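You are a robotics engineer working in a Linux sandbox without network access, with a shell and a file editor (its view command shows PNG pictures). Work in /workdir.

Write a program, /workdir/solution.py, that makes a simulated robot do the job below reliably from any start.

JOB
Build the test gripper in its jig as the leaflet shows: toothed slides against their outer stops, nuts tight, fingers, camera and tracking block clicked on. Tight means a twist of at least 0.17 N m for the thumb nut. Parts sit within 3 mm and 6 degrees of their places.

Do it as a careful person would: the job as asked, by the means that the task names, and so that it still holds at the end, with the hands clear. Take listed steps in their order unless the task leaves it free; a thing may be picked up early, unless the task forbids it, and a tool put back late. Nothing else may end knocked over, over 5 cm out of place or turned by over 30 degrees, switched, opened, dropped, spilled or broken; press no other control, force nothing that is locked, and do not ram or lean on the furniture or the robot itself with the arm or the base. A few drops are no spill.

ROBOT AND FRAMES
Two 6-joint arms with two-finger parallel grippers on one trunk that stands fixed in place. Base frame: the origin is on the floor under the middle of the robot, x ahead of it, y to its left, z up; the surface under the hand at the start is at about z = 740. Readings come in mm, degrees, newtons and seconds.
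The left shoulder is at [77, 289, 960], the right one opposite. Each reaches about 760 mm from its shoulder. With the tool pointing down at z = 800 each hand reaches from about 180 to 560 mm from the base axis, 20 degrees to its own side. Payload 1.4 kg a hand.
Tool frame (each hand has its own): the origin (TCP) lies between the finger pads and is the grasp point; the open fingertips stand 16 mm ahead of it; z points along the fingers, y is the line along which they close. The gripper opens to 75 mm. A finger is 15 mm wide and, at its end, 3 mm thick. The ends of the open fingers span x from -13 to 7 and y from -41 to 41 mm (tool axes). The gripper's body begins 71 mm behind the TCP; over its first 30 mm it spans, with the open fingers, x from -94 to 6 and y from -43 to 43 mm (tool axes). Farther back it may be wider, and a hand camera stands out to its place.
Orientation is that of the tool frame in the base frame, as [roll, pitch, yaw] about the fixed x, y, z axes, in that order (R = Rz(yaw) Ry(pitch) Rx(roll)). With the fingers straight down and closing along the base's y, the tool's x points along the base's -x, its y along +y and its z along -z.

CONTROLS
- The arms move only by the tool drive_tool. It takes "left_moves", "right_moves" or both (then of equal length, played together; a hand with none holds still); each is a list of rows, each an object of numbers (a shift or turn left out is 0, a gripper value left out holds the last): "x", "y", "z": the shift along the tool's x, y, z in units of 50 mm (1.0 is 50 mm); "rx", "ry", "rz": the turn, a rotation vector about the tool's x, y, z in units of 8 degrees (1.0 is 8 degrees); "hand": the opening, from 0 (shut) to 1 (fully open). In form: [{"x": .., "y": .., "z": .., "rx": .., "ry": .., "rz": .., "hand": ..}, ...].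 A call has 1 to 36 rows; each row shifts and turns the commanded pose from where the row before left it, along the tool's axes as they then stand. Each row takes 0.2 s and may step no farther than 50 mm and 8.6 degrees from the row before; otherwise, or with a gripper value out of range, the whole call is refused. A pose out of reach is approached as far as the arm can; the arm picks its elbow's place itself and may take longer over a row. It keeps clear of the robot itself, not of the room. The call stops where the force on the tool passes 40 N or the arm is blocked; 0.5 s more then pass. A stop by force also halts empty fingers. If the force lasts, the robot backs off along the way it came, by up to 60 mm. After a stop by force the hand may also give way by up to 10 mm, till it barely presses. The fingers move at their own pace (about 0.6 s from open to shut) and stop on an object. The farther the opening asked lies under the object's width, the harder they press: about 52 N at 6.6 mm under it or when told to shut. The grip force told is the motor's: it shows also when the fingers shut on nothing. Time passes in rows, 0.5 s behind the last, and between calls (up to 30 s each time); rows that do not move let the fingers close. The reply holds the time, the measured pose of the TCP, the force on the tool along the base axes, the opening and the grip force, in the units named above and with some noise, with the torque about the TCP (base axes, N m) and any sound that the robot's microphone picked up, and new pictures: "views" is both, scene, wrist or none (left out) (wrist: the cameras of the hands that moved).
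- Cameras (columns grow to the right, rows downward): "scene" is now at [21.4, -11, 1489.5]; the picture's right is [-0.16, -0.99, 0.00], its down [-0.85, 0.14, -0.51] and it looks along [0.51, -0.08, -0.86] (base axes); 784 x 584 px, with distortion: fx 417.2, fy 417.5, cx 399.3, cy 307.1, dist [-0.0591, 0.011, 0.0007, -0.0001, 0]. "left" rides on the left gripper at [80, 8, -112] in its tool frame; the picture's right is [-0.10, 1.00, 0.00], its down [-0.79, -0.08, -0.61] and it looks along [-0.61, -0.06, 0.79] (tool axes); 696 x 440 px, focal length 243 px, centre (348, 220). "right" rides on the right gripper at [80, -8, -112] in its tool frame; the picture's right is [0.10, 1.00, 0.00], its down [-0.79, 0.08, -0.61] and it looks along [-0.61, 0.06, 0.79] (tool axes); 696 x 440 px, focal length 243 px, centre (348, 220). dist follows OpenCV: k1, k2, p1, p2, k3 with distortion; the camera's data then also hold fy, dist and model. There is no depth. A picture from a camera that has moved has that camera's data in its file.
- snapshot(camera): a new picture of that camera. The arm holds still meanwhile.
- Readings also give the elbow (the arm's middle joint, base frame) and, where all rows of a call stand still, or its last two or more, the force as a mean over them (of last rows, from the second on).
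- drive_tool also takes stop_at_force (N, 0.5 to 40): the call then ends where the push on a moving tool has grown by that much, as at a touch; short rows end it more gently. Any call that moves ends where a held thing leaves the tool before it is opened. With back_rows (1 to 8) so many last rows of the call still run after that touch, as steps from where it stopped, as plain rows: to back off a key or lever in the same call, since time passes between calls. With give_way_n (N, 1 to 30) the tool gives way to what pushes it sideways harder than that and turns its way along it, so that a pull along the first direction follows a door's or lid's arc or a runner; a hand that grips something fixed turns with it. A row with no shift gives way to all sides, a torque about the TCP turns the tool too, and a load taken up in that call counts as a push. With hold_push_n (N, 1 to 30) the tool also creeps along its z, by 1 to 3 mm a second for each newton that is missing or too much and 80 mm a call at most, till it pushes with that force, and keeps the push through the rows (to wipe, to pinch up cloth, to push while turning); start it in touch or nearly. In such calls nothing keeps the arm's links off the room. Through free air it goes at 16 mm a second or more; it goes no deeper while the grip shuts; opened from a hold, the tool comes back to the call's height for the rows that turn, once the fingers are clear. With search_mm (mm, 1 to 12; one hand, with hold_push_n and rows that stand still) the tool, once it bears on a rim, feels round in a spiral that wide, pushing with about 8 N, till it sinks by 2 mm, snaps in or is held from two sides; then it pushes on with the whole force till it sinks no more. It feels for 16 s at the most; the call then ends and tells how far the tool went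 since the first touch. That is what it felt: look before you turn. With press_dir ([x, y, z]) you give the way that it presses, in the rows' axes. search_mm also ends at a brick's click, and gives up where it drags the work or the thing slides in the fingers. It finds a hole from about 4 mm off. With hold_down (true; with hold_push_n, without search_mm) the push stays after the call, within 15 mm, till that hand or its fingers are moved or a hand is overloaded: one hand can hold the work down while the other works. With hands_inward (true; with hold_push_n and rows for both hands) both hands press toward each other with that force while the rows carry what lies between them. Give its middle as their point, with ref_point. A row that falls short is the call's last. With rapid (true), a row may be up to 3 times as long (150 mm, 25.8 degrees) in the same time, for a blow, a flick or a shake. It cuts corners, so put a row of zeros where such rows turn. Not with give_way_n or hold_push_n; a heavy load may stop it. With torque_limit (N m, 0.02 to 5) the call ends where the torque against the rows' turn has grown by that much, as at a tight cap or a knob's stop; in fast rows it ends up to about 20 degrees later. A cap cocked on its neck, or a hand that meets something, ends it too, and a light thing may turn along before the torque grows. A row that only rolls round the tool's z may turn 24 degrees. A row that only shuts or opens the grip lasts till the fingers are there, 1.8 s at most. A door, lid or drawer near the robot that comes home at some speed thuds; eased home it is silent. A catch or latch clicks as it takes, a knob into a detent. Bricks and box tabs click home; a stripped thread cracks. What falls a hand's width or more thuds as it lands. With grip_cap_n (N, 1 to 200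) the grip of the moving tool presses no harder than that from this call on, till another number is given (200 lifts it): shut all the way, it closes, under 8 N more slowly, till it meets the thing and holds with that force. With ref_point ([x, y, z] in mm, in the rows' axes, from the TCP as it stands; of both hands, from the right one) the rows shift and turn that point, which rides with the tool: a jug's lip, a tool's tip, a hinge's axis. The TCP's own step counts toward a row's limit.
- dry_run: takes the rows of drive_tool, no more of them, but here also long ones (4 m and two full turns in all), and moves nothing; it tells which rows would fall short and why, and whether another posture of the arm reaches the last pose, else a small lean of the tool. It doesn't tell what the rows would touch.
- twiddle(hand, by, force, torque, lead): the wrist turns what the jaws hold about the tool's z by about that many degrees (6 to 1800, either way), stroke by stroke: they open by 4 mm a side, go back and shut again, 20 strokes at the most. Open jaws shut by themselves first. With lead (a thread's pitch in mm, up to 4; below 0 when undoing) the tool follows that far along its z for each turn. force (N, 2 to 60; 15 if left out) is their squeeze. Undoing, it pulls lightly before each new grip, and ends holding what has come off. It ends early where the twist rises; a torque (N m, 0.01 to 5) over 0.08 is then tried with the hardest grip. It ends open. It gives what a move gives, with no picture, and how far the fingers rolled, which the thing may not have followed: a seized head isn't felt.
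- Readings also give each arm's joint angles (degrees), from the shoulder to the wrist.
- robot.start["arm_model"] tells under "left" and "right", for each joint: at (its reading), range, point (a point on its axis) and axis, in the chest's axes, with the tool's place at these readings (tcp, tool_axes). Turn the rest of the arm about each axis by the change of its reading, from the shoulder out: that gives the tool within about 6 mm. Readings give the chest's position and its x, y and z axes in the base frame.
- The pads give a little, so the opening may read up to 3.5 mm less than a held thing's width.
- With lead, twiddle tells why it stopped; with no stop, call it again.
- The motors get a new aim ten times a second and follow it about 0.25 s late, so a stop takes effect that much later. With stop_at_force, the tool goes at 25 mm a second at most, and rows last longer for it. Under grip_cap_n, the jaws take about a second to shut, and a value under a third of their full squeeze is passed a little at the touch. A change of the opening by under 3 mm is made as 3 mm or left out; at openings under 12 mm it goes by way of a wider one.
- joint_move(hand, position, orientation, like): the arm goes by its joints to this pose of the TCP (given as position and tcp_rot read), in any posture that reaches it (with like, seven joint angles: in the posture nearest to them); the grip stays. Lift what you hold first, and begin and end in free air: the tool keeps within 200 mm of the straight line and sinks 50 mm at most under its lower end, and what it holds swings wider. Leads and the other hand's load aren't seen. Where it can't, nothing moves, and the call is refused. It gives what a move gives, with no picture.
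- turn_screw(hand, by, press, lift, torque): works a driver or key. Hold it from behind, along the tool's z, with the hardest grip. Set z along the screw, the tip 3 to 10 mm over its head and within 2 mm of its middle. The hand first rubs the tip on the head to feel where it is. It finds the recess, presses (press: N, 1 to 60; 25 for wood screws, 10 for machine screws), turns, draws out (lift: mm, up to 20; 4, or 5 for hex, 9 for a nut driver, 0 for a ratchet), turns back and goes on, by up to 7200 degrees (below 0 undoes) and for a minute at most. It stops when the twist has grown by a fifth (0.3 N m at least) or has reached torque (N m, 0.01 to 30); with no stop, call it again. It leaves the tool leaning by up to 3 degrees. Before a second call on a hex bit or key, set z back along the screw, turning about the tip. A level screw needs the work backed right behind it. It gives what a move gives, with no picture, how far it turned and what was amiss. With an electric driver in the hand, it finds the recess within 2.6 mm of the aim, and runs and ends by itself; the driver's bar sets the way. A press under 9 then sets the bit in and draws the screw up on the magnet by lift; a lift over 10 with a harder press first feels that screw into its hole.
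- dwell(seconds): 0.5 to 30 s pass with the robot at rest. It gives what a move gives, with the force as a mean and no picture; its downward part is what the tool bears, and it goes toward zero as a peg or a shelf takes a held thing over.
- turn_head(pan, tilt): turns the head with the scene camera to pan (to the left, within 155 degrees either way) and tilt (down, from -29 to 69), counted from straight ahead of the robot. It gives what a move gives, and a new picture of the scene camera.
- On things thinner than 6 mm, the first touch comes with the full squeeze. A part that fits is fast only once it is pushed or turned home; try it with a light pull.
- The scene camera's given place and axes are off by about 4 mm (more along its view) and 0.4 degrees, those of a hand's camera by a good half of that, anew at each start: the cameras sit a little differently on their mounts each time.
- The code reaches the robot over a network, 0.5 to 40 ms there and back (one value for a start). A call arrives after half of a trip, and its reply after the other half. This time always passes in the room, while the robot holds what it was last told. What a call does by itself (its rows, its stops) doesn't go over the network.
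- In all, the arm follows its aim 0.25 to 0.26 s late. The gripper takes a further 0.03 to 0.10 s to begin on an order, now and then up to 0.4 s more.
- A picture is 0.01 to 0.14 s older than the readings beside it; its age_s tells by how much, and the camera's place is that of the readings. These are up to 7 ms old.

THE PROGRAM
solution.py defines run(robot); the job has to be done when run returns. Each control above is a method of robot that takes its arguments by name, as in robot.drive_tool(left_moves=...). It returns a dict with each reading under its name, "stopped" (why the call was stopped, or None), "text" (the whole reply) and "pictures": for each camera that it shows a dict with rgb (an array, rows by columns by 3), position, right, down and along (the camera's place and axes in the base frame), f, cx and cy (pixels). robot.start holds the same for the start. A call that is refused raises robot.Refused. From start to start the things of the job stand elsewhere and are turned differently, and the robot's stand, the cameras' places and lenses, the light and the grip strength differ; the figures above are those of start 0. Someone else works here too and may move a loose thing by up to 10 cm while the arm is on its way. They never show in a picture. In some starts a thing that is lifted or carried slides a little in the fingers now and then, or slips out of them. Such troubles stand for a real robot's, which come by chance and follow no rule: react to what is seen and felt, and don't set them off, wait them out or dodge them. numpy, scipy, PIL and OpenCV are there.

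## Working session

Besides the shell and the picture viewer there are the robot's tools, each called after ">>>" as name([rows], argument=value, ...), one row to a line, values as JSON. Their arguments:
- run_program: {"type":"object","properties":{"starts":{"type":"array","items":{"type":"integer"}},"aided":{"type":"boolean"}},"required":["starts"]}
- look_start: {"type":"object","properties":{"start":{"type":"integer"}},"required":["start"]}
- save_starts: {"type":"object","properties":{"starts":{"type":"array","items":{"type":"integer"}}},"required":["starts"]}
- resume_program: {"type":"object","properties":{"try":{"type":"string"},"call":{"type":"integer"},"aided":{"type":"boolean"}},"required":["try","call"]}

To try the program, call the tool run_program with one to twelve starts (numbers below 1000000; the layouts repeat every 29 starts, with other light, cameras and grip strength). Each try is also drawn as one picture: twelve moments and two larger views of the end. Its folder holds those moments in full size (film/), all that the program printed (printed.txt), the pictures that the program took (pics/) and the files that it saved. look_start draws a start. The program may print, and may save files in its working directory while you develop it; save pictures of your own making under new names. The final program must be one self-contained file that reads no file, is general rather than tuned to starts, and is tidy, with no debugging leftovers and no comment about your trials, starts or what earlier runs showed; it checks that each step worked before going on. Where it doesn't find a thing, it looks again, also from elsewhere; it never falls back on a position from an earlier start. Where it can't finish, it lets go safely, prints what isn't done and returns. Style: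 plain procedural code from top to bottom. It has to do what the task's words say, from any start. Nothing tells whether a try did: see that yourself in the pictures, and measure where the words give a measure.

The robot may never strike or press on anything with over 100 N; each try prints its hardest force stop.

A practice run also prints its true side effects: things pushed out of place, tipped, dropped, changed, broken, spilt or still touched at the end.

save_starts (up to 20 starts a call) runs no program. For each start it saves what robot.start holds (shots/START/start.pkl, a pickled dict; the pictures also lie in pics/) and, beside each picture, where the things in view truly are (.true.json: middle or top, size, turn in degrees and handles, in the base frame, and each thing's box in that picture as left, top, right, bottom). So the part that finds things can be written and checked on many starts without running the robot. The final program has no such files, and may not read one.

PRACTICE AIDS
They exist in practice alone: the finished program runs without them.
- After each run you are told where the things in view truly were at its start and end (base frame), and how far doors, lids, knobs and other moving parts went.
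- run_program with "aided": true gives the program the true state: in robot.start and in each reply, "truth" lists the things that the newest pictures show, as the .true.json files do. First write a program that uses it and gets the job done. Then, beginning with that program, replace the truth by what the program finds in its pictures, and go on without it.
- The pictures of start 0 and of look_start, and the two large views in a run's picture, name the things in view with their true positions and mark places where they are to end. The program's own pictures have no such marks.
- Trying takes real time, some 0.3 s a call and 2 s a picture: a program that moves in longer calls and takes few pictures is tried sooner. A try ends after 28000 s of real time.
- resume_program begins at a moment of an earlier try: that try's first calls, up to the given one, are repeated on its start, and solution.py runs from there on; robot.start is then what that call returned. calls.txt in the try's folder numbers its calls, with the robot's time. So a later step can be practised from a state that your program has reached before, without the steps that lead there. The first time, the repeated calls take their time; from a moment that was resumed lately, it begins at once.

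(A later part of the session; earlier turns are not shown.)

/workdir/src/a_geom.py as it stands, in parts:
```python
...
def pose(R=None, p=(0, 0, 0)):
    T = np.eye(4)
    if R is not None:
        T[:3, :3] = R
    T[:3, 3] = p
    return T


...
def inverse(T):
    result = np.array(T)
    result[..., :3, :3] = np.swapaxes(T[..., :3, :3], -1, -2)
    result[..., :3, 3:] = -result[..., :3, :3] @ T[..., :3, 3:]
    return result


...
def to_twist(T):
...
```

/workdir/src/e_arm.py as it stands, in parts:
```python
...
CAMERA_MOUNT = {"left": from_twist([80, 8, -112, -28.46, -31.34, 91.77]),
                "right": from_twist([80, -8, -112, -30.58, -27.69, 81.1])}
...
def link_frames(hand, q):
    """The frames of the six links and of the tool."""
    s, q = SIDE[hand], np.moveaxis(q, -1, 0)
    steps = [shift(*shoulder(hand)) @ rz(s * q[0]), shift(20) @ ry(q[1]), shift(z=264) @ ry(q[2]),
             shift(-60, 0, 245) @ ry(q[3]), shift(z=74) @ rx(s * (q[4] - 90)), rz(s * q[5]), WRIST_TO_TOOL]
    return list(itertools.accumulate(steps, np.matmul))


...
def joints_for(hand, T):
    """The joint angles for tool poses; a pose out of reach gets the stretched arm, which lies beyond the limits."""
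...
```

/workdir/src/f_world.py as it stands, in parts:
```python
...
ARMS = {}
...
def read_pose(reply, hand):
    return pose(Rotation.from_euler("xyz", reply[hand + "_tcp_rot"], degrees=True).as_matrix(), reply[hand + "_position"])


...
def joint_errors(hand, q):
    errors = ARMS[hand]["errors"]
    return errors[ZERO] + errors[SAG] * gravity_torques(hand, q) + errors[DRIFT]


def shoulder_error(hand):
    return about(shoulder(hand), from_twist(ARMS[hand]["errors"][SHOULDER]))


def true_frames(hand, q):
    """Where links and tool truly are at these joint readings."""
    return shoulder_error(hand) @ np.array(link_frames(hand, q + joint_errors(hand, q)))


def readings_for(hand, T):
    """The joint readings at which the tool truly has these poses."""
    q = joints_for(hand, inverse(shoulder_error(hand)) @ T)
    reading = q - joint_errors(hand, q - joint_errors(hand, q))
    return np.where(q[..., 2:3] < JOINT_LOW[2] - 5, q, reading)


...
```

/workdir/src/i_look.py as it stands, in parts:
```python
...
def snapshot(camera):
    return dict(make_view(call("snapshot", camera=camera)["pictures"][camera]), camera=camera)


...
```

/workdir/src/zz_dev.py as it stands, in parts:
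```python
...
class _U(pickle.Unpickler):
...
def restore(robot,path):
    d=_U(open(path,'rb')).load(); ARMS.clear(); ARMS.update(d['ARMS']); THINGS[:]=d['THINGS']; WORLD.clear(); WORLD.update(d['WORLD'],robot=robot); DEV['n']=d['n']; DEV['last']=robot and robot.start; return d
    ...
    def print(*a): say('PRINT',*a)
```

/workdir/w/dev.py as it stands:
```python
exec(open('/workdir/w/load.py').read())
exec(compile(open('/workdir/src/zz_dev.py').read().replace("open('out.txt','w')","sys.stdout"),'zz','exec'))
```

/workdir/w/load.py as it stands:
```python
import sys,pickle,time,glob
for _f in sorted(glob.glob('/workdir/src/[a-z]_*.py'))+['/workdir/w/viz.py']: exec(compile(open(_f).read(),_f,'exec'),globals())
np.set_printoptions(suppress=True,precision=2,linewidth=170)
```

```bash
cd /workdir && python3 w/v.py 51_25 tcp 400 46 48 50 2>&1 | tail -3; cat w/v.py
```

```text
"""v.py RUN kind half n1 n2 ... : zoomed views (raw on top, overlay below); RUN may be 20 or 20_0"""
exec(open('/workdir/w/load.py').read())
def run_dir(run):
    a=str(run).split('_'); return sorted(glob.glob(f'/workdir/runs/{int(a[0]):03d}_start'+(a[1] if len(a)>1 else '*')))[0]
def load_view(run,n):
    d=pickle.load(open(f'{run_dir(run)}/v{int(n):04d}.pkl','rb'))
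    rgb=cv2.imdecode(d['png'],1)
    v=dict(rgb=rgb,smooth=cv2.GaussianBlur(rgb.astype(np.float32),(0,0),0.6),f=d['f'],centre=d['centre'],told=d['told'],fields={},camera=d['camera'])
    back=inverse(d['C']); S=[(KINDS[k]['shape'],T) for k,T in d['things']]; names=[k for k,T in d['things']]
    for h,(T,o) in d['hands'].items():
        for b,U in hand_shapes(T,o)[:3]: S.append((b,back@U)); names.append('hand')
    return v,S,names,d
if __name__=='__main__':
    run,kind,half=sys.argv[1],sys.argv[2],float(sys.argv[3]); top=[];bot=[]; ns=[a for a in sys.argv[4:] if a!='raw']
    px=min(520,1500//len(ns))
    for n in ns:
        v,S,names,d=load_view(run,n)
        items=[(b,T,[p for j,p in enumerate(S) if j!=i]) for i,(b,T) in enumerate(S) if names[i] not in('table','leaflet')]
        if kind=='tcp': c=(inverse(d['C'])@d['hands'][d['camera']][0]@shift(z=12))[:3,3]
        else: c=min([apply(T,b['centre']) for (b,T),k in zip(S,names) if k==kind],key=length)
        top.append(draw(v,items,c,half,px,dots=False)); bot.append(draw(v,items,c,half,px))
    grid(top+([] if 'raw' in sys.argv else bot),len(ns),'a',ns+ns)
```

View /workdir/w/a.png

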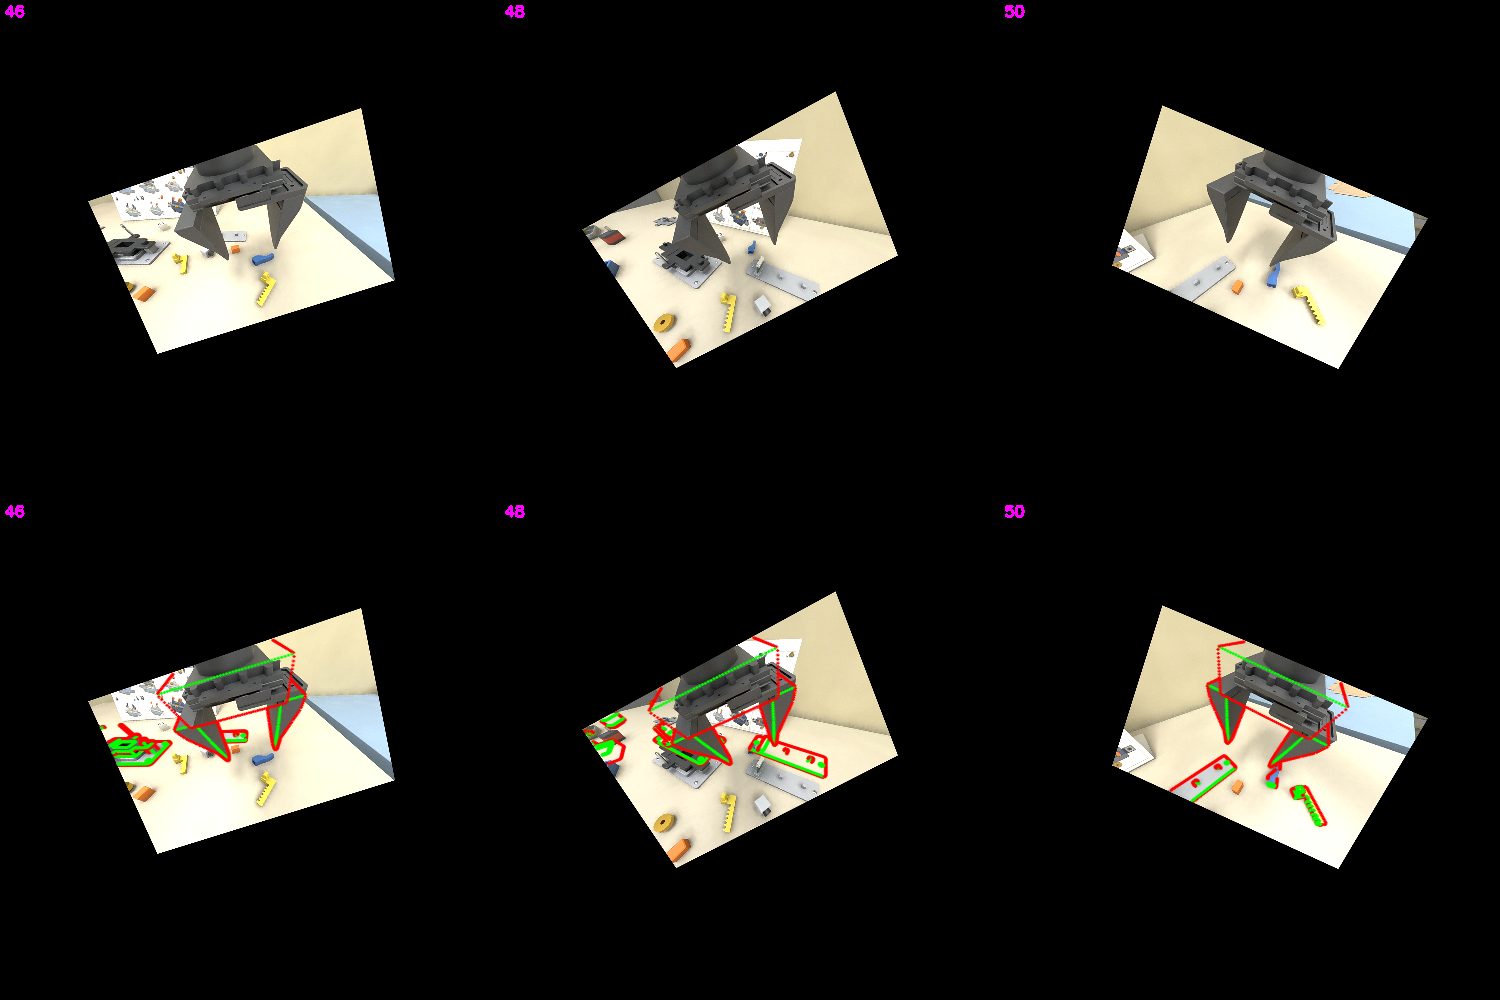

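```bash
cd /workdir && cat src/e_arm.py src/h_move.py
```

```text
# ---------------------------------------------------------------------------
# The arms: kinematics and shapes
# ---------------------------------------------------------------------------

HANDS = ("left", "right")
SIDE = {"left": -1, "right": 1}
OTHER = {"left": "right", "right": "left"}
DOWN = ry(180)
WIDE_OPEN = 75.0
JOINT_LOW = np.array([-60.0, -40, 24, -88, 2, -118])
JOINT_HIGH = np.array([120.0, 118, 150, 88, 178, 118])
STIFFNESS = np.radians([80.0, 80, 80, 10, 10, 10])  # N m per degree
SLACK = np.array([0.25, 0.72, 0.7, 0.8, 0.4, 0.45])  # degrees by which friction lets a joint trail its aim
WRIST_TO_TOOL = shift(44, 0, 166.3)
LINK_WEIGHTS = [(1, 14.4, (0, 0, 132)), (2, 9.6, (-54, 0, 121)), (3, 4.6, (0, 0, 55)), (4, 3.9, (0, 0, 35)),
                (5, 6.9, (3, 0, 75))]
CAMERA_MOUNT = {"left": from_twist([80, 8, -112, -28.46, -31.34, 91.77]),
                "right": from_twist([80, -8, -112, -30.58, -27.69, 81.1])}


def jaw_pieces(side, opening, spare=0.0):
    """A gripper finger's end, middle and root, from sections: z, least and most x, inner and outer y."""
    sections = [(16 + spare, -5.6 - spare, 5.9 + spare, 0, 2.4 + spare), (3, -17.8, 6.5, 0.5, 4.8), (-9.8, -28.1, 6.5, 1, 6.6),
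                (-36, -50.2, 6.5, 2.1, 17.5), (-49, -94, 6.5, 2.7, 23), (-62, -94, 6.5, 2.7, 24)]
    rings = [[(x, side * (y + opening / 2), z) for x in (x0, x1) for y in (y0, y1)] for z, x0, x1, y0, y1 in sections]
    return [piece for a, b in ((0, 3), (2, 4), (3, 6)) for piece in convex(sum(rings[a:b], []))]


JAWS = {side: shape(jaw_pieces(side, 0, 0.8)) for side in (-1, 1)}
OPEN_JAWS = shape(jaw_pieces(-1, WIDE_OPEN)[:2] + jaw_pieces(1, WIDE_OPEN)[:2])
OPEN_JAWS["edges"] = OPEN_JAWS["edges"][(np.abs(OPEN_JAWS["edges"][:, 5]) > 0.1) | (OPEN_JAWS["edges"][:, 2] > 15)]
PALM = shape(box(-94, 10, -44, 44, -92, -62) + box(-94, -72, -25, 25, -108, -88) + rod(-44, 0, 60, -200, -88))
CAMERA_CASE = shape(box(-20, 80, -18, 18, -138, -116) + moved(shift(80, 0, -112) @ ry(-37.7), box(-13, 13, -23, 23, -25, 1)))
UPPER_ARM = shape(box(-40, 40, -50, 50, -40, 300))
FOREARM = shape(box(-95, -25, -38, 38, -25, 280))
WRIST = shape(box(-62, 40, -42, 42, -35, 110))
TRUNK = np.array([165.0, 400.0, 1000.0])  # how far the room that the robot keeps round its body reaches


def shoulder(hand):
    return np.array([60.0, -300 * SIDE[hand], 960])


def link_frames(hand, q):
    """The frames of the six links and of the tool."""
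    s, q = SIDE[hand], np.moveaxis(q, -1, 0)
    steps = [shift(*shoulder(hand)) @ rz(s * q[0]), shift(20) @ ry(q[1]), shift(z=264) @ ry(q[2]),
             shift(-60, 0, 245) @ ry(q[3]), shift(z=74) @ rx(s * (q[4] - 90)), rz(s * q[5]), WRIST_TO_TOOL]
    return list(itertools.accumulate(steps, np.matmul))


def joint_axes(hand, frames):
    s = SIDE[hand]
    return [sign * F[..., :3, i] for F, i, sign in zip(frames, (2, 1, 1, 1, 0, 2), (s, 1, 1, 1, s, s))]


def joint_rates(hand, frames, point=(0, 0, 0)):
    """Per joint a column: the twist that a degree of it gives the hand, taken at a point, in base axes."""
    return np.array([np.r_[np.radians(cross(axis, point - F[:3, 3])), axis]
                     for F, axis in zip(frames, joint_axes(hand, frames))]).T


def gravity_torques(hand, q):
    frames = link_frames(hand, q)
    loads = [(k, weight / 1000, (frames[k] @ np.r_[point, 1])[..., :3]) for k, weight, point in LINK_WEIGHTS]
    return np.stack([sum(weight * dot(cross(UP, point - frames[j][..., :3, 3]), axis)
                         for k, weight, point in loads if k >= j)
                     for j, axis in enumerate(joint_axes(hand, frames))], -1)


def joints_for(hand, T):
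    """The joint angles for tool poses; a pose out of reach gets the stretched arm, which lies beyond the limits."""
    s = SIDE[hand]
    wrist = (T @ inverse(WRIST_TO_TOOL))[..., :3, 3] - shoulder(hand)
    swing = heading(wrist)
    M = rz(-swing) @ T
    pitch = np.arctan2(M[..., 0, 2], M[..., 2, 2]) % (2 * np.pi)
    out = np.hypot(wrist[..., 0], wrist[..., 1]) - 20 - 74 * np.sin(pitch)
    up = wrist[..., 2] - 74 * np.cos(pitch)
    upper, lower = 264.0, np.hypot(60, 245)
    bend = np.arccos(np.clip((out ** 2 + up ** 2 - upper ** 2 - lower ** 2) / (2 * upper * lower), -1, 1))
    lean = np.arctan2(out, up) - np.arctan2(lower * np.sin(bend), upper + lower * np.cos(bend))
    elbow = bend + np.arctan2(60, 245)
    return np.degrees(np.stack([s * np.radians(swing), lean, elbow, pitch - lean - elbow,
                                np.pi / 2 - s * np.arcsin(np.clip(M[..., 1, 2], -1, 1)),
                                s * np.arctan2(M[..., 1, 0], M[..., 1, 1])], -1))


def joint_room(q):
    """Degrees left to the nearest joint limit."""
    return np.minimum(q - JOINT_LOW, JOINT_HIGH - q).min(-1)


def jaw_shapes(tool, opening):
    return [(JAWS[side], tool @ shift(y=side * opening / 2)) for side in (-1, 1)]


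def hand_shapes(tool, opening):
    return jaw_shapes(tool, opening) + [(PALM, tool), (CAMERA_CASE, tool)]


HAND_CORNERS = np.vstack([apply(T, body["hull"]) for body, T in hand_shapes(np.eye(4), WIDE_OPEN)])
HAND_CORNERS = HAND_CORNERS[ConvexHull(HAND_CORNERS).vertices]


def trunk_room(hand, q):
    """Millimetres left between the robot's body and the hand or the wrist."""
    frames = link_frames(hand, q)
    points = np.concatenate([apply(frames[6], HAND_CORNERS), apply(frames[3], WRIST["hull"])], -2)
    return (np.abs(points) - TRUNK).max(-1).min(-1)


# ---------------------------------------------------------------------------
# Moving an arm; paths are lists of joint readings
# ---------------------------------------------------------------------------

TRAVEL, CARRY, NEAR = 40.0, 30.0, 10.0  # millimetres a row
ROW_UNITS = np.array([50, 50, 50, 8, 8, 8])
ARM_TO_ARM = 25.0  # kept between the arms on top of any other margin


def call(control, driven=(), **arguments):
    try:
        reply = getattr(WORLD["robot"], control)(**arguments)
    except WORLD["robot"].Refused as refusal:
        raise Trouble(f"the robot refused a call: {refusal}") from refusal
    WORLD["snapped"] |= any(line.startswith("heard") and "snap" in line for line in reply["text"].splitlines())
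    if "left_position" in reply:
        take_readings(reply, driven)
    return reply


def aimed_at(hand):
    return joints_for(hand, ARMS[hand]["aim"])


def in_steps(hand, start, end, pace):
    """The joint angles on from start to end, in steps of at most pace millimetres and a like turn."""
    tools = link_frames(hand, np.linspace(start, end, 7))[6]
    distance, angle = 6 * np.max([gap(a, b) for a, b in zip(tools, tools[1:])], 0)
    return np.linspace(start, end, 2 + int(max(distance / pace, angle / min(7.5, pace / 4))))[1:]


def rows_through(aim, tools):
    """The rows that lead an aim through tool poses, rounded as the robot rounds them, and the aim after each."""
    rows, aims = [], []
    for T in tools:
        twist = to_twist(inverse(aim) @ T)
        twist = np.r_[twist[:3].round(1), twist[3:].round(2)]
        aim = aim @ from_twist(twist)
        rows.append(dict(zip(("x", "y", "z", "rx", "ry", "rz"), (twist / ROW_UNITS).tolist())))
        aims.append(aim)
    return rows, aims


def reset_aim(hand, reply):
    """After a stop the arm's aim is not known; a move by the joints to where it stands sets it anew."""
    ARMS[hand]["aim"] = read_pose(reply, hand)
    with contextlib.suppress(Trouble):
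        call("joint_move", [hand], hand=hand, position=reply[hand + "_position"], orientation=reply[hand + "_tcp_rot"],
             like=reply[hand + "_joint angles"])


def drive(hand, path, pace, opening=None, **options):
    """Leads the arm's aim along a path and lets the arm settle; the reply tells whether it was stopped."""
    arm, joints = ARMS[hand], [aimed_at(hand)]
    for q in path:
        if joint_room(q) < -1:
            raise Trouble(f"the {hand} arm can't reach as far as it should")
        joints += list(in_steps(hand, joints[-1], q, pace))
    rows, aims = rows_through(arm["aim"], link_frames(hand, np.array(joints[1:] + joints[-1:]))[6])
    if opening is not None:
        rows[0]["hand"] = float(np.clip(opening / WIDE_OPEN, 0, 1))
    for first in range(0, len(rows), 36):
        reply = call("drive_tool", [hand], **{hand + "_moves": rows[first:first + 36]}, **options)
        arm["aim"] = aims[first:first + 36][-1]
        if reply["stopped"] or "out of reach" in reply["text"]:
            if "left the tool" in reply["text"]:
                forget(held_by(hand))
            reset_aim(hand, reply)
            return dict(reply, stopped=reply["stopped"] or "it fell short")
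    return reply


def move(hand, path, pace, opening=None):
    """A drive that is to meet nothing."""
    stopped = drive(hand, path, pace, opening)["stopped"]
    if stopped:
        raise Trouble(f"the {hand} arm was stopped: {stopped}")


def set_jaws(hand, opening):
    row = dict(hand=float(np.clip(opening / WIDE_OPEN, 0, 1)))
    for _ in range(3):
        reply = call("drive_tool", **{hand + "_moves": [row, {}, {}]})
        if not reply["stopped"]:
            return
        reset_aim(hand, reply)
    raise Trouble(f"the {hand} jaws were stopped: {reply['stopped']}")


def straight(hand, start, end):
    """The path on which the tool goes straight from one true pose to another."""
    count = 2 + int(gap(start, end)[0] / 12)
    return readings_for(hand, np.array([between(start, end, f) for f in np.linspace(0, 1, count)[1:]]))


def surroundings(hand, *but):
    return thing_shapes(*but) + WORLD["clutter"], arm_shapes(OTHER[hand])


def room_at(hand, q, around, opening, enough):
    """How far the arm, with what it holds, is from all round it at these readings."""
    shapes = arm_shapes(hand, q, opening)
    return min(clearance(shapes, around[0], enough), clearance(shapes, around[1], enough + ARM_TO_ARM) - ARM_TO_ARM,
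               trunk_room(hand, q) + 20)


def is_free(hand, path, around, opening, margins):
    """Whether a path keeps its margins, which hold at its start and its end and widen away from them."""
    spacing = 6.0
    steps = np.vstack([in_steps(hand, a, b, spacing) for a, b in zip(path, path[1:])])
    i = 0
    while i < len(steps):
        needed = min(25.0, margins[0] + 0.2 * spacing * i, margins[1] + 0.2 * spacing * (len(steps) - 1 - i))
        room = room_at(hand, steps[i], around, opening, 90.0)
        if room < needed:
            return False
        i += 1 + int((room - 0.7 * needed) / (1.5 * spacing))
    return True


def raised(hand, q, height):
    """Readings near q at which the tool is higher by so much."""
    for _ in range(3):
        rates = joint_rates(hand, link_frames(hand, q), link_frames(hand, q)[6][:3, 3])
        q = q + rates.T @ np.linalg.solve(rates @ rates.T + 0.5 * np.eye(6), [0, 0, height / 3, 0, 0, 0])
    return np.clip(q, JOINT_LOW + 2, JOINT_HIGH - 5)


def parked(hand):
    return joints_for(hand, shift(230, -500 * SIDE[hand], 1010) @ rz(-45 * SIDE[hand]) @ DOWN)


def free_path(hand, goal, opening):
    """A path to the goal that keeps clear of everything; None if there is none."""
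    start, around = ARMS[hand]["q"], surroundings(hand)
    margins = [min(room, 0.4 * room) - 2 for room in (room_at(hand, q, around, opening, 30.0) for q in (start, goal))]
    heights = [(0, 0), (40, 40), (80, 80), (30, 130), (130, 30), (140, 140)]
    for middle in ([], [raised(hand, (start + goal) / 2, 160)], [parked(hand)]):
        for first, last in heights:
            path = [raised(hand, start, first)] * (first > 0) + middle + [raised(hand, goal, last)] * (last > 0) + [goal]
            if is_free(hand, [start] + path, around, opening, margins):
                return path
    return None


def travel(hand, goal, opening=None):
    """Takes the arm to these readings round all that is known."""
    if np.abs(goal - ARMS[hand]["q"]).max() > 1.5 or opening is not None:
        path = free_path(hand, goal, max(ARMS[hand]["opening"], opening or 0))
        if path is None:
            raise Trouble(f"the {hand} arm found no free way")
        move(hand, path, CARRY if held_by(hand) else TRAVEL, opening)


def park(hand):
    travel(hand, parked(hand))
```

```bash
cd /workdir && cat > w/q1.py <<'E'
exec(open('/workdir/w/dev.py').read())
restore(None,'runs/051_start25/ck_s0.pkl')
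for n in (46,48,50,52):
    d=pickle.load(open(f'runs/051_start25/v{n:04d}.pkl','rb'))
    print(n,to_twist(inverse(d['told'])@d['C']),readings_for('right',d['hands']['right'][0]), d['hands']['right'][0][:3,3])
E
python3 w/q1.py; cat runs/051_start25/pics/064_right.json; sed -n 30,33p runs/051_start25/out.txt | cut -c1-300;  grep -n TEXT runs/051_start25/out.txt | head
```

```text
46 [-2.64 -9.16 -2.64 -4.13 -1.23  2.39] [ -9.9   49.44  67.11  52.75  98.46 -20.93] [ 513.59 -422.12  837.52]
48 [ 3.51 -9.52 -1.99 -3.89 -2.15  1.92] [ 10.23  79.68  16.01  72.57 101.17 -34.11] [ 588.6  -262.92  818.94]
50 [-7.47  4.81 -2.03 -1.02  1.81  3.57] [-17.88  68.99  32.23  65.3   82.63  50.21] [ 593.47 -420.39  836.54]
52 [-5.69 -1.44 -3.05 -2.38  1.33  3.36] [-0.82 60.83 46.24 61.93 85.95 32.44] [ 569.65 -272.93  837.88]
{"position": [516.6, -303.4, 928.1], "right": [-0.7482, 0.6036, -0.2751], "down": [0.381, 0.7306, 0.5667], "along": [0.5431, 0.3192, -0.7766], "f": 243.3, "cx": 348.0, "cy": 220.0, "age_s": 0.028}[46 t106 r65]   recognise [ 476. -214.  750.] 512 [4] -> ('tip', array([-0.,  0.,  1.])) 0.6
[46 t106 r66]   recognise [ 595. -379.  750.] 505 [4] -> ('tip', array([-0.,  0.,  1.])) 0.7
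[48 t112 r69]   look right hous?10 jig?9 rack!5 slid!4 tip!3 tip!9 [0.4, 0.4] GONE ['slide', 'tip', 'tip']
[48 t112 r70]   recognise [ 452. -189.  750.] 411 [3] -> None 1.5
```

```bash
cd /workdir && cat src/f_world.py
```

```text
# ---------------------------------------------------------------------------
# What is known: one Kalman filter over the arms' reading errors, the head camera and the things
# Its state is made of slots of six values. A thing's pose is given in its parent: the room, a hand or another thing.
# ---------------------------------------------------------------------------

ZERO, SAG, SHOULDER, MOUNT, DRIFT, JITTER = range(6)
ARM_DOUBT = np.array([[0.8, 0.8, 0.8, 3.2, 2.0, 2.2], [0.01, 0.03, 0.05, 0.2, 0.3, 0.5], [20.0, 20, 20, 0.3, 0.4, 0.3],
                      [2.0, 2.0, 2.0, 0.3, 0.3, 0.3], [0.07, 0.1, 0.1, 0.25, 0.25, 0.25],
                      [0.35, 0.35, 0.35, 0.1, 0.1, 0.1]])
USUAL_SAG = np.array([0, 0.045, 0.03, 0.34, 0.94, 0])  # degrees per N m
USUAL_DROOP = np.array([0, 0, 0, 0, -0.7, 0])  # of a shoulder
HEAD_SLOT, SLOTS = 12, 52
FIT_DOUBT = np.array([0.1, 0.1, 0.1, 0.15, 0.15, 0.15])

ARMS = {}
THINGS = []
WORLD = {}


class Trouble(Exception):
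    """Something did not go as planned."""


def slot(index):
    return slice(6 * index, 6 * index + 6)


def arm_slot(hand, which):
    return slot(6 * HANDS.index(hand) + which)


def reset_doubt(where, cov):
    WORLD["cov"][where, :] = WORLD["cov"][:, where] = 0
    WORLD["cov"][where, where] = cov


def variance(spread):
    return np.diag(np.square(np.array(spread, float)))


def begin(robot):
    THINGS.clear()
    WORLD.update(robot=robot, cov=np.zeros((6 * SLOTS, 6 * SLOTS)), head=np.zeros(6), clutter=[], examined=[],
                 built={}, tried=set(), handled=set(), snapped=False)
    reset_doubt(slot(HEAD_SLOT), variance([3, 3, 6, 0.4, 0.4, 0.4]))
    for hand in HANDS:
        home = shift(420, -315 * SIDE[hand], 835) @ DOWN
        ARMS[hand] = dict(errors=np.zeros((6, 6)), aim=read_pose(robot.start, hand), q=joints_for(hand, home))
        ARMS[hand]["errors"][[SAG, SHOULDER]] = USUAL_SAG, USUAL_DROOP
        for which, doubt in enumerate(ARM_DOUBT):
            reset_doubt(arm_slot(hand, which), variance(doubt))
    for hand in HANDS:
        trust_position(hand)
    take_readings(robot.start, HANDS)


def trust_position(hand):
    """Takes in that the tool's position reads nearly right in the middle of an arm's working space."""
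    T, rates = relative((link_frames(hand, ARMS[hand]["q"])[6], 0), located(hand))
    H = np.linalg.inv(variance([2, 2, 2, 90, 90, 90]))
    learn(rates, H, -H @ to_twist(T))


def read_pose(reply, hand):
    return pose(Rotation.from_euler("xyz", reply[hand + "_tcp_rot"], degrees=True).as_matrix(), reply[hand + "_position"])


def take_readings(reply, driven):
    """Notes a reply's readings. With a move, the part of an arm's error that depends on its posture fades."""
    for hand, arm in ARMS.items():
        q = joints_for(hand, read_pose(reply, hand))
        arm.update(opening=reply[hand + "_grip_width"], squeeze=reply[hand + "_grasp_force"])
        arm['force']=np.array(reply[hand + "_ft_force"])  # DEV
        if hand in driven or np.abs(q - arm["q"]).max() > 1:
            for which, kept in ((DRIFT, np.exp(-length(q - arm["q"]) / 40)), (JITTER, 0.0)):
                where = arm_slot(hand, which)
                arm["errors"][which] *= kept
                WORLD["cov"][where, :] *= kept
                WORLD["cov"][:, where] *= kept
                WORLD["cov"][where, where] += (1 - kept ** 2) * variance(ARM_DOUBT[which])
        arm["q"] = q


def joint_errors(hand, q):
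    errors = ARMS[hand]["errors"]
    return errors[ZERO] + errors[SAG] * gravity_torques(hand, q) + errors[DRIFT]


def shoulder_error(hand):
    return about(shoulder(hand), from_twist(ARMS[hand]["errors"][SHOULDER]))


def true_frames(hand, q):
    """Where links and tool truly are at these joint readings."""
    return shoulder_error(hand) @ np.array(link_frames(hand, q + joint_errors(hand, q)))


def readings_for(hand, T):
    """The joint readings at which the tool truly has these poses."""
    q = joints_for(hand, inverse(shoulder_error(hand)) @ T)
    reading = q - joint_errors(hand, q - joint_errors(hand, q))
    return np.where(q[..., 2:3] < JOINT_LOW[2] - 5, q, reading)


def located(of):
    """The pose of a hand, a thing or the room (None), and its twist per unit of each of the filter's values."""
    rates = np.zeros((6, 6 * SLOTS))
    if of is None:
        return np.eye(4), rates
    if isinstance(of, dict):
        parent, rates = located(of["parent"])
        T = parent @ of["pose"]
        rates[:, of["slot"]] = adjoint(T)
        return T, rates
    arm = ARMS[of]
    frames = true_frames(of, arm["q"])
    joints = joint_rates(of, frames)
    for which, part in ((ZERO, joints), (DRIFT, joints), (SAG, joints * gravity_torques(of, arm["q"])),
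                        (SHOULDER, adjoint(shift(*shoulder(of)))), (JITTER, adjoint(frames[6]))):
        rates[:, arm_slot(of, which)] = part
    return frames[6] @ from_twist(arm["errors"][JITTER]), rates


def place_of(of):
    if isinstance(of, dict):
        return of["pose"] if of["parent"] is None else place_of(of["parent"]) @ of["pose"]
    return true_frames(of, ARMS[of]["q"])[6] @ from_twist(ARMS[of]["errors"][JITTER])


def middle_of(thing):
    return apply(place_of(thing), thing["shape"]["centre"])


def camera_located(view):
    if view["camera"] == "scene":
        T, rates = view["told"] @ from_twist(WORLD["head"]), located(None)[1]
        rates[:, slot(HEAD_SLOT)] = adjoint(T)
        return T, rates
    hand = view["camera"]
    tool, rates = located(hand)
    T = tool @ CAMERA_MOUNT[hand] @ from_twist(ARMS[hand]["errors"][MOUNT])
    rates[:, arm_slot(hand, MOUNT)] = adjoint(T)
    return T, rates


def relative(first, second):
    """The second located thing as seen from the first, with the rates of its twist in its own frame."""
    return inverse(first[0]) @ second[0], adjoint(inverse(second[0])) @ (second[1] - first[1])


def learn(rates, H, g):
    """Takes in a measurement of rates @ state, given by its information matrix and gradient."""
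    cross_cov = WORLD["cov"] @ rates.T
    gain = cross_cov @ np.linalg.inv(np.eye(len(H)) + H @ rates @ cross_cov)
    change = gain @ g
    cov = WORLD["cov"] - gain @ H @ cross_cov.T
    WORLD.update(cov=(cov + cov.T) / 2, head=WORLD["head"] + change[slot(HEAD_SLOT)])
    for i, hand in enumerate(HANDS):
        ARMS[hand]["errors"] += change[36 * i:36 * i + 36].reshape(6, 6)
    for thing in THINGS:
        thing["pose"] = thing["pose"] @ from_twist(change[thing["slot"]])


def belief():
    """A copy of all that the filter holds."""
    return (WORLD["cov"].copy(), WORLD["head"], [ARMS[hand]["errors"].copy() for hand in HANDS],
            [thing["pose"] for thing in THINGS])


def believe(cov, head, errors, poses):
    WORLD.update(cov=cov.copy(), head=head)
    for hand, values in zip(HANDS, errors):
        ARMS[hand]["errors"] = values.copy()
    for thing, T in zip(THINGS, poses):
        thing["pose"] = T


def hold_to(thing, frame, wanted, spread):
    """Takes in that a frame on a thing has the wanted pose in its parent, within a spread along each of its axes."""
    rates = located(None)[1]
    rates[:, thing["slot"]] = adjoint(inverse(frame))
    H = np.linalg.inv(variance(spread))
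    learn(rates, H, H @ to_twist(inverse(thing["pose"] @ frame) @ wanted))


def doubt_about(thing, axes, spread):
    """The covariance, in a thing's frame, of a spread about its middle along axes given in the base frame."""
    A = adjoint(pose(place_of(thing)[:3, :3].T @ axes[:3, :3], thing["shape"]["centre"]))
    return A @ variance(spread) @ A.T


def loosen(thing, axes, spread):
    WORLD["cov"][thing["slot"], thing["slot"]] += doubt_about(thing, axes, spread)


def add_thing(kind, T, spread, parent=None, body=None):
    taken = [thing["slot"] for thing in THINGS]
    free = [slot(i) for i in range(HEAD_SLOT + 1, SLOTS) if slot(i) not in taken]
    if not free:
        raise Trouble("there are more things on the table than can be kept track of")
    thing = dict(kind=kind, shape=body or KINDS[kind]["shape"], pose=T, parent=parent, slot=free[0], seen=None)
    THINGS.append(thing)
    reset_doubt(thing["slot"], doubt_about(thing, np.eye(4), spread))
    return thing


def forget(thing):
    THINGS[:] = [other for other in THINGS if other is not thing]


def lose(thing):
    """Gives up a loose part as known, so that it is sought anew; until then the arms keep off its place."""
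    if any(other is thing for other in THINGS) and is_loose(thing):
        forget(thing)
        WORLD["clutter"].append((thing["shape"], thing["pose"]))


def hand_over(thing, parent):
    """Makes a thing ride with another parent from where it is."""
    T, rates = relative(located(parent), located(thing))
    change = np.eye(6 * SLOTS)
    change[thing["slot"]] = rates
    WORLD["cov"] = change @ WORLD["cov"] @ change.T
    thing.update(pose=T, parent=parent)


def things_of(kind):
    return [thing for thing in THINGS if thing["kind"] == kind]


def is_loose(thing):
    return "grips" in KINDS[thing["kind"]] and thing["parent"] is None


def is_held(thing):
    return isinstance(thing["parent"], str)


def held_by(hand):
    return next((thing for thing in THINGS if is_held(thing) and thing["parent"] == hand), None)


def arm_shapes(hand, q=None, opening=None):
    """An arm with what it holds, as a list of (shape, pose)."""
    frames = true_frames(hand, ARMS[hand]["q"] if q is None else q)
    tool = place_of(hand) if q is None else frames[6]
    held = [(thing["shape"], tool @ thing["pose"]) for thing in [held_by(hand)] if thing]
    return (held + hand_shapes(tool, ARMS[hand]["opening"] if opening is None else opening)
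            + [(WRIST, frames[3]), (FOREARM, frames[2]), (UPPER_ARM, frames[1])])


def thing_shapes(*but):
    """The things that are not in a hand, as a list of (shape, pose)."""
    return [(thing["shape"], place_of(thing)) for thing in THINGS
            if not is_held(thing) and not any(thing is other for other in but)]


def seen_from(camera, shapes):
    back = inverse(camera)
    return [(body, back @ T) for body, T in shapes]


def blockers(view, body=None):
    """All that can hide a shape from a view's camera, in that camera's frame."""
    shapes = thing_shapes()
    for hand in HANDS:
        shapes += [pair for pair in arm_shapes(hand) if hand != view["camera"] or pair[0] is not CAMERA_CASE]
    camera = camera_located(view)[0]
    return seen_from(camera, [(other, T) for other, T in shapes
                              if body is None or other is not body[0] or not np.allclose(T, body[1], atol=1e-6)])


def fit_located(view, body, where, extra=0.0):
    """Fits a located shape to a picture; extra is a covariance that widens the search."""
    T, rates = relative(camera_located(view), where)
    far = max(1.0, length(apply(T, body["centre"])) / 130)
    A = adjoint(shift(*body["centre"]))
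    floor = A @ variance(FIT_DOUBT * np.repeat([far ** 1.5, far], 3)) @ A.T
    fit = fit_edges(view, body, T, rates @ WORLD["cov"] @ rates.T + floor + extra, blockers(view, (body, where[0])))
    if fit:
        fit.update(rates=rates, floor=floor, pose=T @ from_twist(fit["twist"]))
    return fit


def tempered(fit):
    """A fit's information matrix and gradient, with what can't be trusted in any one picture allowed for."""
    temper = np.linalg.inv(np.eye(6) + fit["H"] @ fit["floor"])
    return temper @ fit["H"], temper @ fit["g"]


def likelihood(fit, extra=0.0):
    """The logarithm of how likely a fit is, given what was known before it and an extra covariance."""
    H, g = tempered(fit)
    cov = fit["rates"] @ WORLD["cov"] @ fit["rates"].T + extra
    M = np.eye(6) + H @ cov
    return (g @ cov @ np.linalg.solve(M, g) - np.linalg.slogdet(M)[1]) / 2


def take_in(fit):
    learn(fit["rates"], *tempered(fit))
```

```bash
cd /workdir && cat > solution.py <<'E'
def run(robot):
    print(robot.start["text"][:1500])
    for i in range(3):
        r=robot.snapshot(camera="right"); p=r["pictures"]["right"]; print(p["position"],p["along"],p.get("age_s"), r["text"][:200])
        r=robot.dwell(seconds=0.5); print(r["right_position"],r["right_joint angles"],r["right_ft_force"])
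E
for f in runs/051_start25/pics/06[1-9]_right.json; do echo $f; cat $f; echo; done
```

```text
runs/051_start25/pics/061_right.json
{"position": [419.6, -422.7, 936.2], "right": [-0.2611, 0.9424, -0.2095], "down": [0.6619, 0.3326, 0.6717], "along": [0.7026, 0.0366, -0.7106], "f": 243.3, "cx": 348.0, "cy": 220.0, "age_s": 0.042}
runs/051_start25/pics/064_right.json
{"position": [516.6, -303.4, 928.1], "right": [-0.7482, 0.6036, -0.2751], "down": [0.381, 0.7306, 0.5667], "along": [0.5431, 0.3192, -0.7766], "f": 243.3, "cx": 348.0, "cy": 220.0, "age_s": 0.028}
runs/051_start25/pics/067_right.json
{"position": [526.5, -350.0, 932.8], "right": [0.8461, 0.4705, 0.2507], "down": [0.2122, -0.7287, 0.6512], "along": [0.489, -0.4978, -0.7163], "f": 243.3, "cx": 348.0, "cy": 220.0, "age_s": 0.056}
runs/051_start25/pics/069_right.json
{"position": [476.8, -242.1, 932.0], "right": [0.4421, 0.8849, 0.147], "down": [0.5792, -0.4067, 0.7065], "along": [0.6849, -0.2272, -0.6923], "f": 243.3, "cx": 348.0, "cy": 220.0, "age_s": 0.049}
```

>>> resume_program(try="051_start25", call=47)

```text
start 25: the program ran to its end; ended at 115 s after 6 calls; force stops 0; side effects: none; picture: runs/052_start25/film.png
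truly, at the start (base frame, mm): servo motor middle [544.0, 228.0, 766.0], turned -154.0 degrees; driver card middle [665.0, -264.0, 762.0], turned -90.0 degrees; guide deck middle [445.0, 82.0, 752.0], turned -29.0 degrees; brass pinion middle [473.0, 239.0, 749.0], turned 48.0 degrees; toothed slide middle [546.0, -246.0, 753.0], turned 22.0 degrees; toothed slide middle [487.0, -446.0, 753.0], turned -35.0 degrees; slotted cover middle [714.0, 235.0, 748.0], turned 96.0 degrees; rubber fingertip middle [475.0, -216.0, 749.0], turned 73.0 degrees; rubber fingertip middle [595.0, -378.0, 749.0], turned -162.0 degrees; thumb nut middle [485.0, -164.0, 748.0], turned -85.0 degrees; gripper finger middle [732.0, -208.0, 748.0], turned 112.0 degrees; thumb nut middle [412.0, -109.0, 748.0], turned 54.0 degrees; gripper finger middle [562.0, -452.0, 748.0], turned 32.0 degrees; wrist camera middle [584.0, -305.0, 752.0], turned -136.0 degrees; tracking block middle [721.0, -85.0, 752.0], turned -126.0 degrees; tennis ball middle [490.0, 371.0, 777.0], turned -109.0 degrees
truly, at the end (base frame, mm): servo motor middle [544.0, 228.0, 766.0], turned -154.0 degrees; driver card middle [665.0, -264.0, 762.0], turned -90.0 degrees; guide deck middle [445.0, 82.0, 752.0], turned -29.0 degrees; brass pinion middle [473.0, 239.0, 749.0], turned 48.0 degrees; toothed slide middle [546.0, -246.0, 753.0], turned 22.0 degrees; toothed slide middle [487.0, -446.0, 753.0], turned -35.0 degrees; slotted cover middle [714.0, 235.0, 748.0], turned 96.0 degrees; rubber fingertip middle [475.0, -216.0, 749.0], turned 73.0 degrees; rubber fingertip middle [595.0, -378.0, 749.0], turned -162.0 degrees; thumb nut middle [485.0, -164.0, 748.0], turned -85.0 degrees; gripper finger middle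 [732.0, -208.0, 748.0], turned 112.0 degrees; thumb nut middle [412.0, -109.0, 748.0], turned 54.0 degrees; gripper finger middle [562.0, -452.0, 748.0], turned 32.0 degrees; wrist camera middle [584.0, -305.0, 752.0], turned -136.0 degrees; tracking block middle [721.0, -85.0, 752.0], turned -126.0 degrees; gripper housing middle [595.0, -70.0, 779.0], turned -90.0 degrees
time: 111.7
left_position: [228.9, 501.0, 1006.7]
left_tcp_rot: [179.7, -0.2, -134.9]
left_ft_force: [-0.4, 0.1, 0.3]
left_wrist_torque: [0.0, -0.03, 0.02]
left_grip_width: 75.0
left_grasp_force: 0.1
left_joint angles: [-49.1, 7.9, 0.0, 90.1, 82.2, 90.3, -4.0]
left_elbow: [96.9, 341.9, 1221.8]
right_position: [590.6, -263.9, 817.9]
right_tcp_rot: [-164.0, -0.1, -134.7]
right_ft_force: [4.8, -0.3, -0.2]
right_wrist_torque: [0.0, 0.05, 0.01]
right_grip_width: 75.0
right_grasp_force: 0.2
right_joint angles: [10.7, 75.2, 0.0, 23.3, 72.3, 103.1, -35.7]
right_elbow: [330.0, -249.1, 1027.9]
right joints allow a turn about the tool's z of: [0.0, -80.0]
chest position: [-0.1, 0.0, 960.1]
chest axes: [[1.0, 0.0, 0.0], [0.0, 1.0, 0.0], [0.0, 0.0, 1.0]]
head pan, tilt: [-0.1, 57.1]
[ 516.7 -303.4  928.1] [ 0.5432  0.3189 -0.7767] 0.028 taken
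[595.4, -262.9, 826.8] [10.7, 74.1, 0.0, 23.5, 71.5, 103.1, -35.7] [4.9, 1.4, 0.0]
[ 518.6 -303.2  934.5] [ 0.5653  0.3236 -0.7588] 0.033 taken
[594.0, -263.7, 824.8] [10.7, 74.1, 0.0, 24.0, 71.5, 103.1, -35.7] [2.5, 0.4, 0.2]
[ 517.8 -303.3  933.2] [ 0.5598  0.3221 -0.7634] 0.039 taken
[593.9, -263.7, 824.8] [10.7, 74.1, 0.0, 24.0, 71.5, 103.1, -35.7] [3.7, 0.3, 0.6]
```

```bash
cd /workdir && ls runs/052_start25/pics | tail -12; python3 - <<'E'
import cv2,glob,json,numpy as np
fs=['runs/051_start25/pics/064_right.png']+sorted(glob.glob('runs/052_start25/pics/*right.png'))[-3:]
ims=[]
for f in fs:
    im=cv2.imread(f); j=json.load(open(f[:-4]+'.json'))
    for P in ([595,-70,774],[546,-246,748],[485,-164,756],[584,-305,752],[732,-208,748],[475,-216,758]):
        d=np.array(P)-j['position']; u=j['cx']+j['f']*d@j['right']/(d@j['along']); v=j['cy']+j['f']*d@j['down']/(d@j['along'])
        cv2.circle(im,(int(u),int(v)),3,(255,0,255),-1)
    ims.append(im)
cv2.imwrite('w/a.png',np.vstack([np.hstack(ims[:2]),np.hstack(ims[2:4])]))
E
```

```text
065_right.json
065_right.png
067_right.json
067_right.png
069_right.json
069_right.png
```

View /workdir/w/a.png

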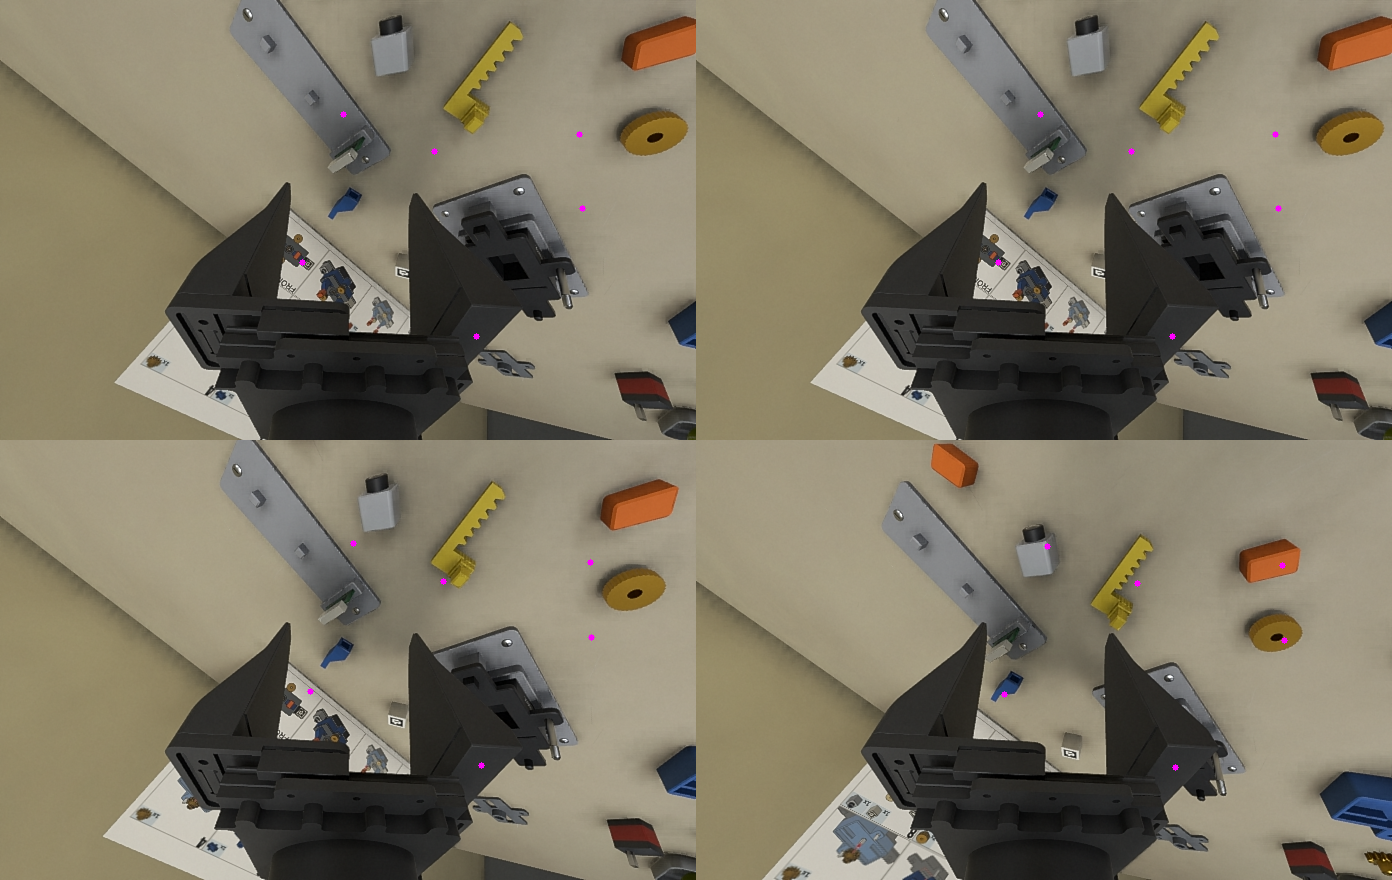

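```bash
cd /workdir && cat > w/q2.py <<'E'
exec(open('/workdir/w/dev.py').read())
restore(None,'runs/051_start25/ck_s0.pkl')
P=np.array([(485,-164,756),(721,-85,764),(584,-305,752),(732,-208,748),(475,-216,749),(562.5,-230.7,765)],float)
K=np.array([[243.3,0,348],[0,243.3,220],[0,0,1]])
for px,q in (([(657,138),(403,272),(392,52),(345,203),(665,42),(470,122)],[10.7,75.2,23.3,72.3,103.1,-35.7]),([(581,197),(374,312),(340,118),(312,246),(574,120),(424,177)],[10.7,74.1,24,71.5,103.1,-35.7])):
    ok,r,t=cv2.solvePnP(P,np.array(px,float),K,None,flags=cv2.SOLVEPNP_SQPNP)
    C=inverse(pose(cv2.Rodrigues(r)[0],t.ravel())); T=C@inverse(CAMERA_MOUNT['right'])
    print(C[:3,3],T[:3,3],Rotation.from_matrix(T[:3,:3]).as_euler('xyz',degrees=True),joints_for('right',inverse(shoulder_error('right'))@T), 'believed',true_frames('right',np.array(q))[6][:3,3],np.array(q)+joint_errors('right',np.array(q)))
    print(link_frames('right',np.array(q))[6][:3,3], joints_for('right',read_pose(dict(right_position=[590.6, -263.9, 817.9],right_tcp_rot=[-164.0, -0.1, -134.7]),'right')))
print(ARMS['right']['errors'])
E
python3 w/q2.py; python3 - <<'E'
import pickle
d=pickle.load(open('/workdir/shots/25/start.pkl','rb'))
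for j in d['arm_model']['right']['joints'] if 'joints' in d['arm_model']['right'] else d['arm_model']['right']: print(j)
E
```

```text
[ 514.03 -301.31  948.84] [ 610.92 -256.14  861.79] [-157.41   12.26 -135.53] [ 10.76  65.37  36.42  56.34 102.16 -33.79] believed [ 585.89 -262.23  817.88] [ 10.34  76.27  23.14  69.15 101.1  -34.26]
[ 590.41 -263.59  817.66] [ 10.68  75.61  22.44  72.78 103.17 -35.69]
[ 499.08 -312.02  924.28] [ 582.81 -265.61  825.06] [-163.29    6.87 -136.15] [  9.74  66.1   41.71  57.9  100.03 -34.52] believed [ 589.22 -261.64  824.87] [ 10.34  75.17  23.84  68.36 101.11 -34.26]
[ 593.72 -262.96  824.38] [ 10.68  75.61  22.44  72.78 103.17 -35.69]
[[ -0.45   0.47  -0.35  -3.62  -1.75   1.51]
 [  0.     0.04   0.02   0.36   0.9    0.01]
 [-15.99  -3.11   3.65   0.18  -0.77  -0.08]
 [ -2.07  -1.15  -1.23  -0.37  -0.1    0.1 ]
 [  0.09   0.06   0.09   0.38  -0.1   -0.08]
 [  0.23  -0.36  -0.01  -0.05  -0.02   0.02]]
at
range
point
axis
slides
tcp
tool_axes
```

```bash
cd /workdir && cat > w/q3.py <<'E'
exec(open('/workdir/w/dev.py').read())
import re
rows=[]
for rd in sorted(glob.glob('runs/05[01]_start*')):
    for l in open(rd+'/out.txt'):
        m=re.match(r'\[(\d+) .*?\]\s+look (left|right) (.*)',l)
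        if not m: continue
        n=int(m[1]); h=m[2]; ms=re.findall(r'([a-z]+)([?!]?)(\d+)',m[3].split('[')[0])
        if not ms: continue
        try: d=pickle.load(open(f'{rd}/v{n:04d}.pkl','rb'))
        except Exception: continue
        q=joints_for(h,d['told']@inverse(CAMERA_MOUNT[h]))
        rows.append((rd,n,q,np.mean([int(c) for a,b,c in ms]),sum(b=='' for a,b,c in ms),len(ms)))
q3=np.array([r[2][2] for r in rows]); met=np.array([r[3] for r in rows])
for lo,hi in ((0,24),(24,27),(27,30),(30,33),(33,36),(36,40),(40,50),(50,70),(70,200)):
    s=(q3>=lo)&(q3<hi); print(lo,hi,s.sum(),met[s].mean().round() if s.any() else '',(met[s]<40).sum())
for r in rows:
    if r[3]<40: print(r[0],r[1],r[2].round(),round(r[3]),r[4],r[5])
E
python3 w/q3.py
```

```text
0 24 0  0
24 27 2 3.0 2
27 30 0  0
30 33 2 43.0 1
33 36 8 69.0 0
36 40 9 66.0 0
40 50 88 66.0 0
50 70 661 68.0 1
70 200 1859 68.0 1
runs/050_start11 37 [-0. 35. 98. 14. 75. 41.] 34 0 1
runs/050_start25 56 [ 18.  73.  33.  51.  99. -96.] 19 0 7
runs/050_start25 631 [ -27.   82.   26.   25.   82. -103.] 0 0 1
runs/050_start8 679 [ -3.  58.  59.  59.  91. -95.] 30 1 3
runs/051_start25 48 [ 11.  74.  26.  71. 103. -36.] 7 0 6
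```

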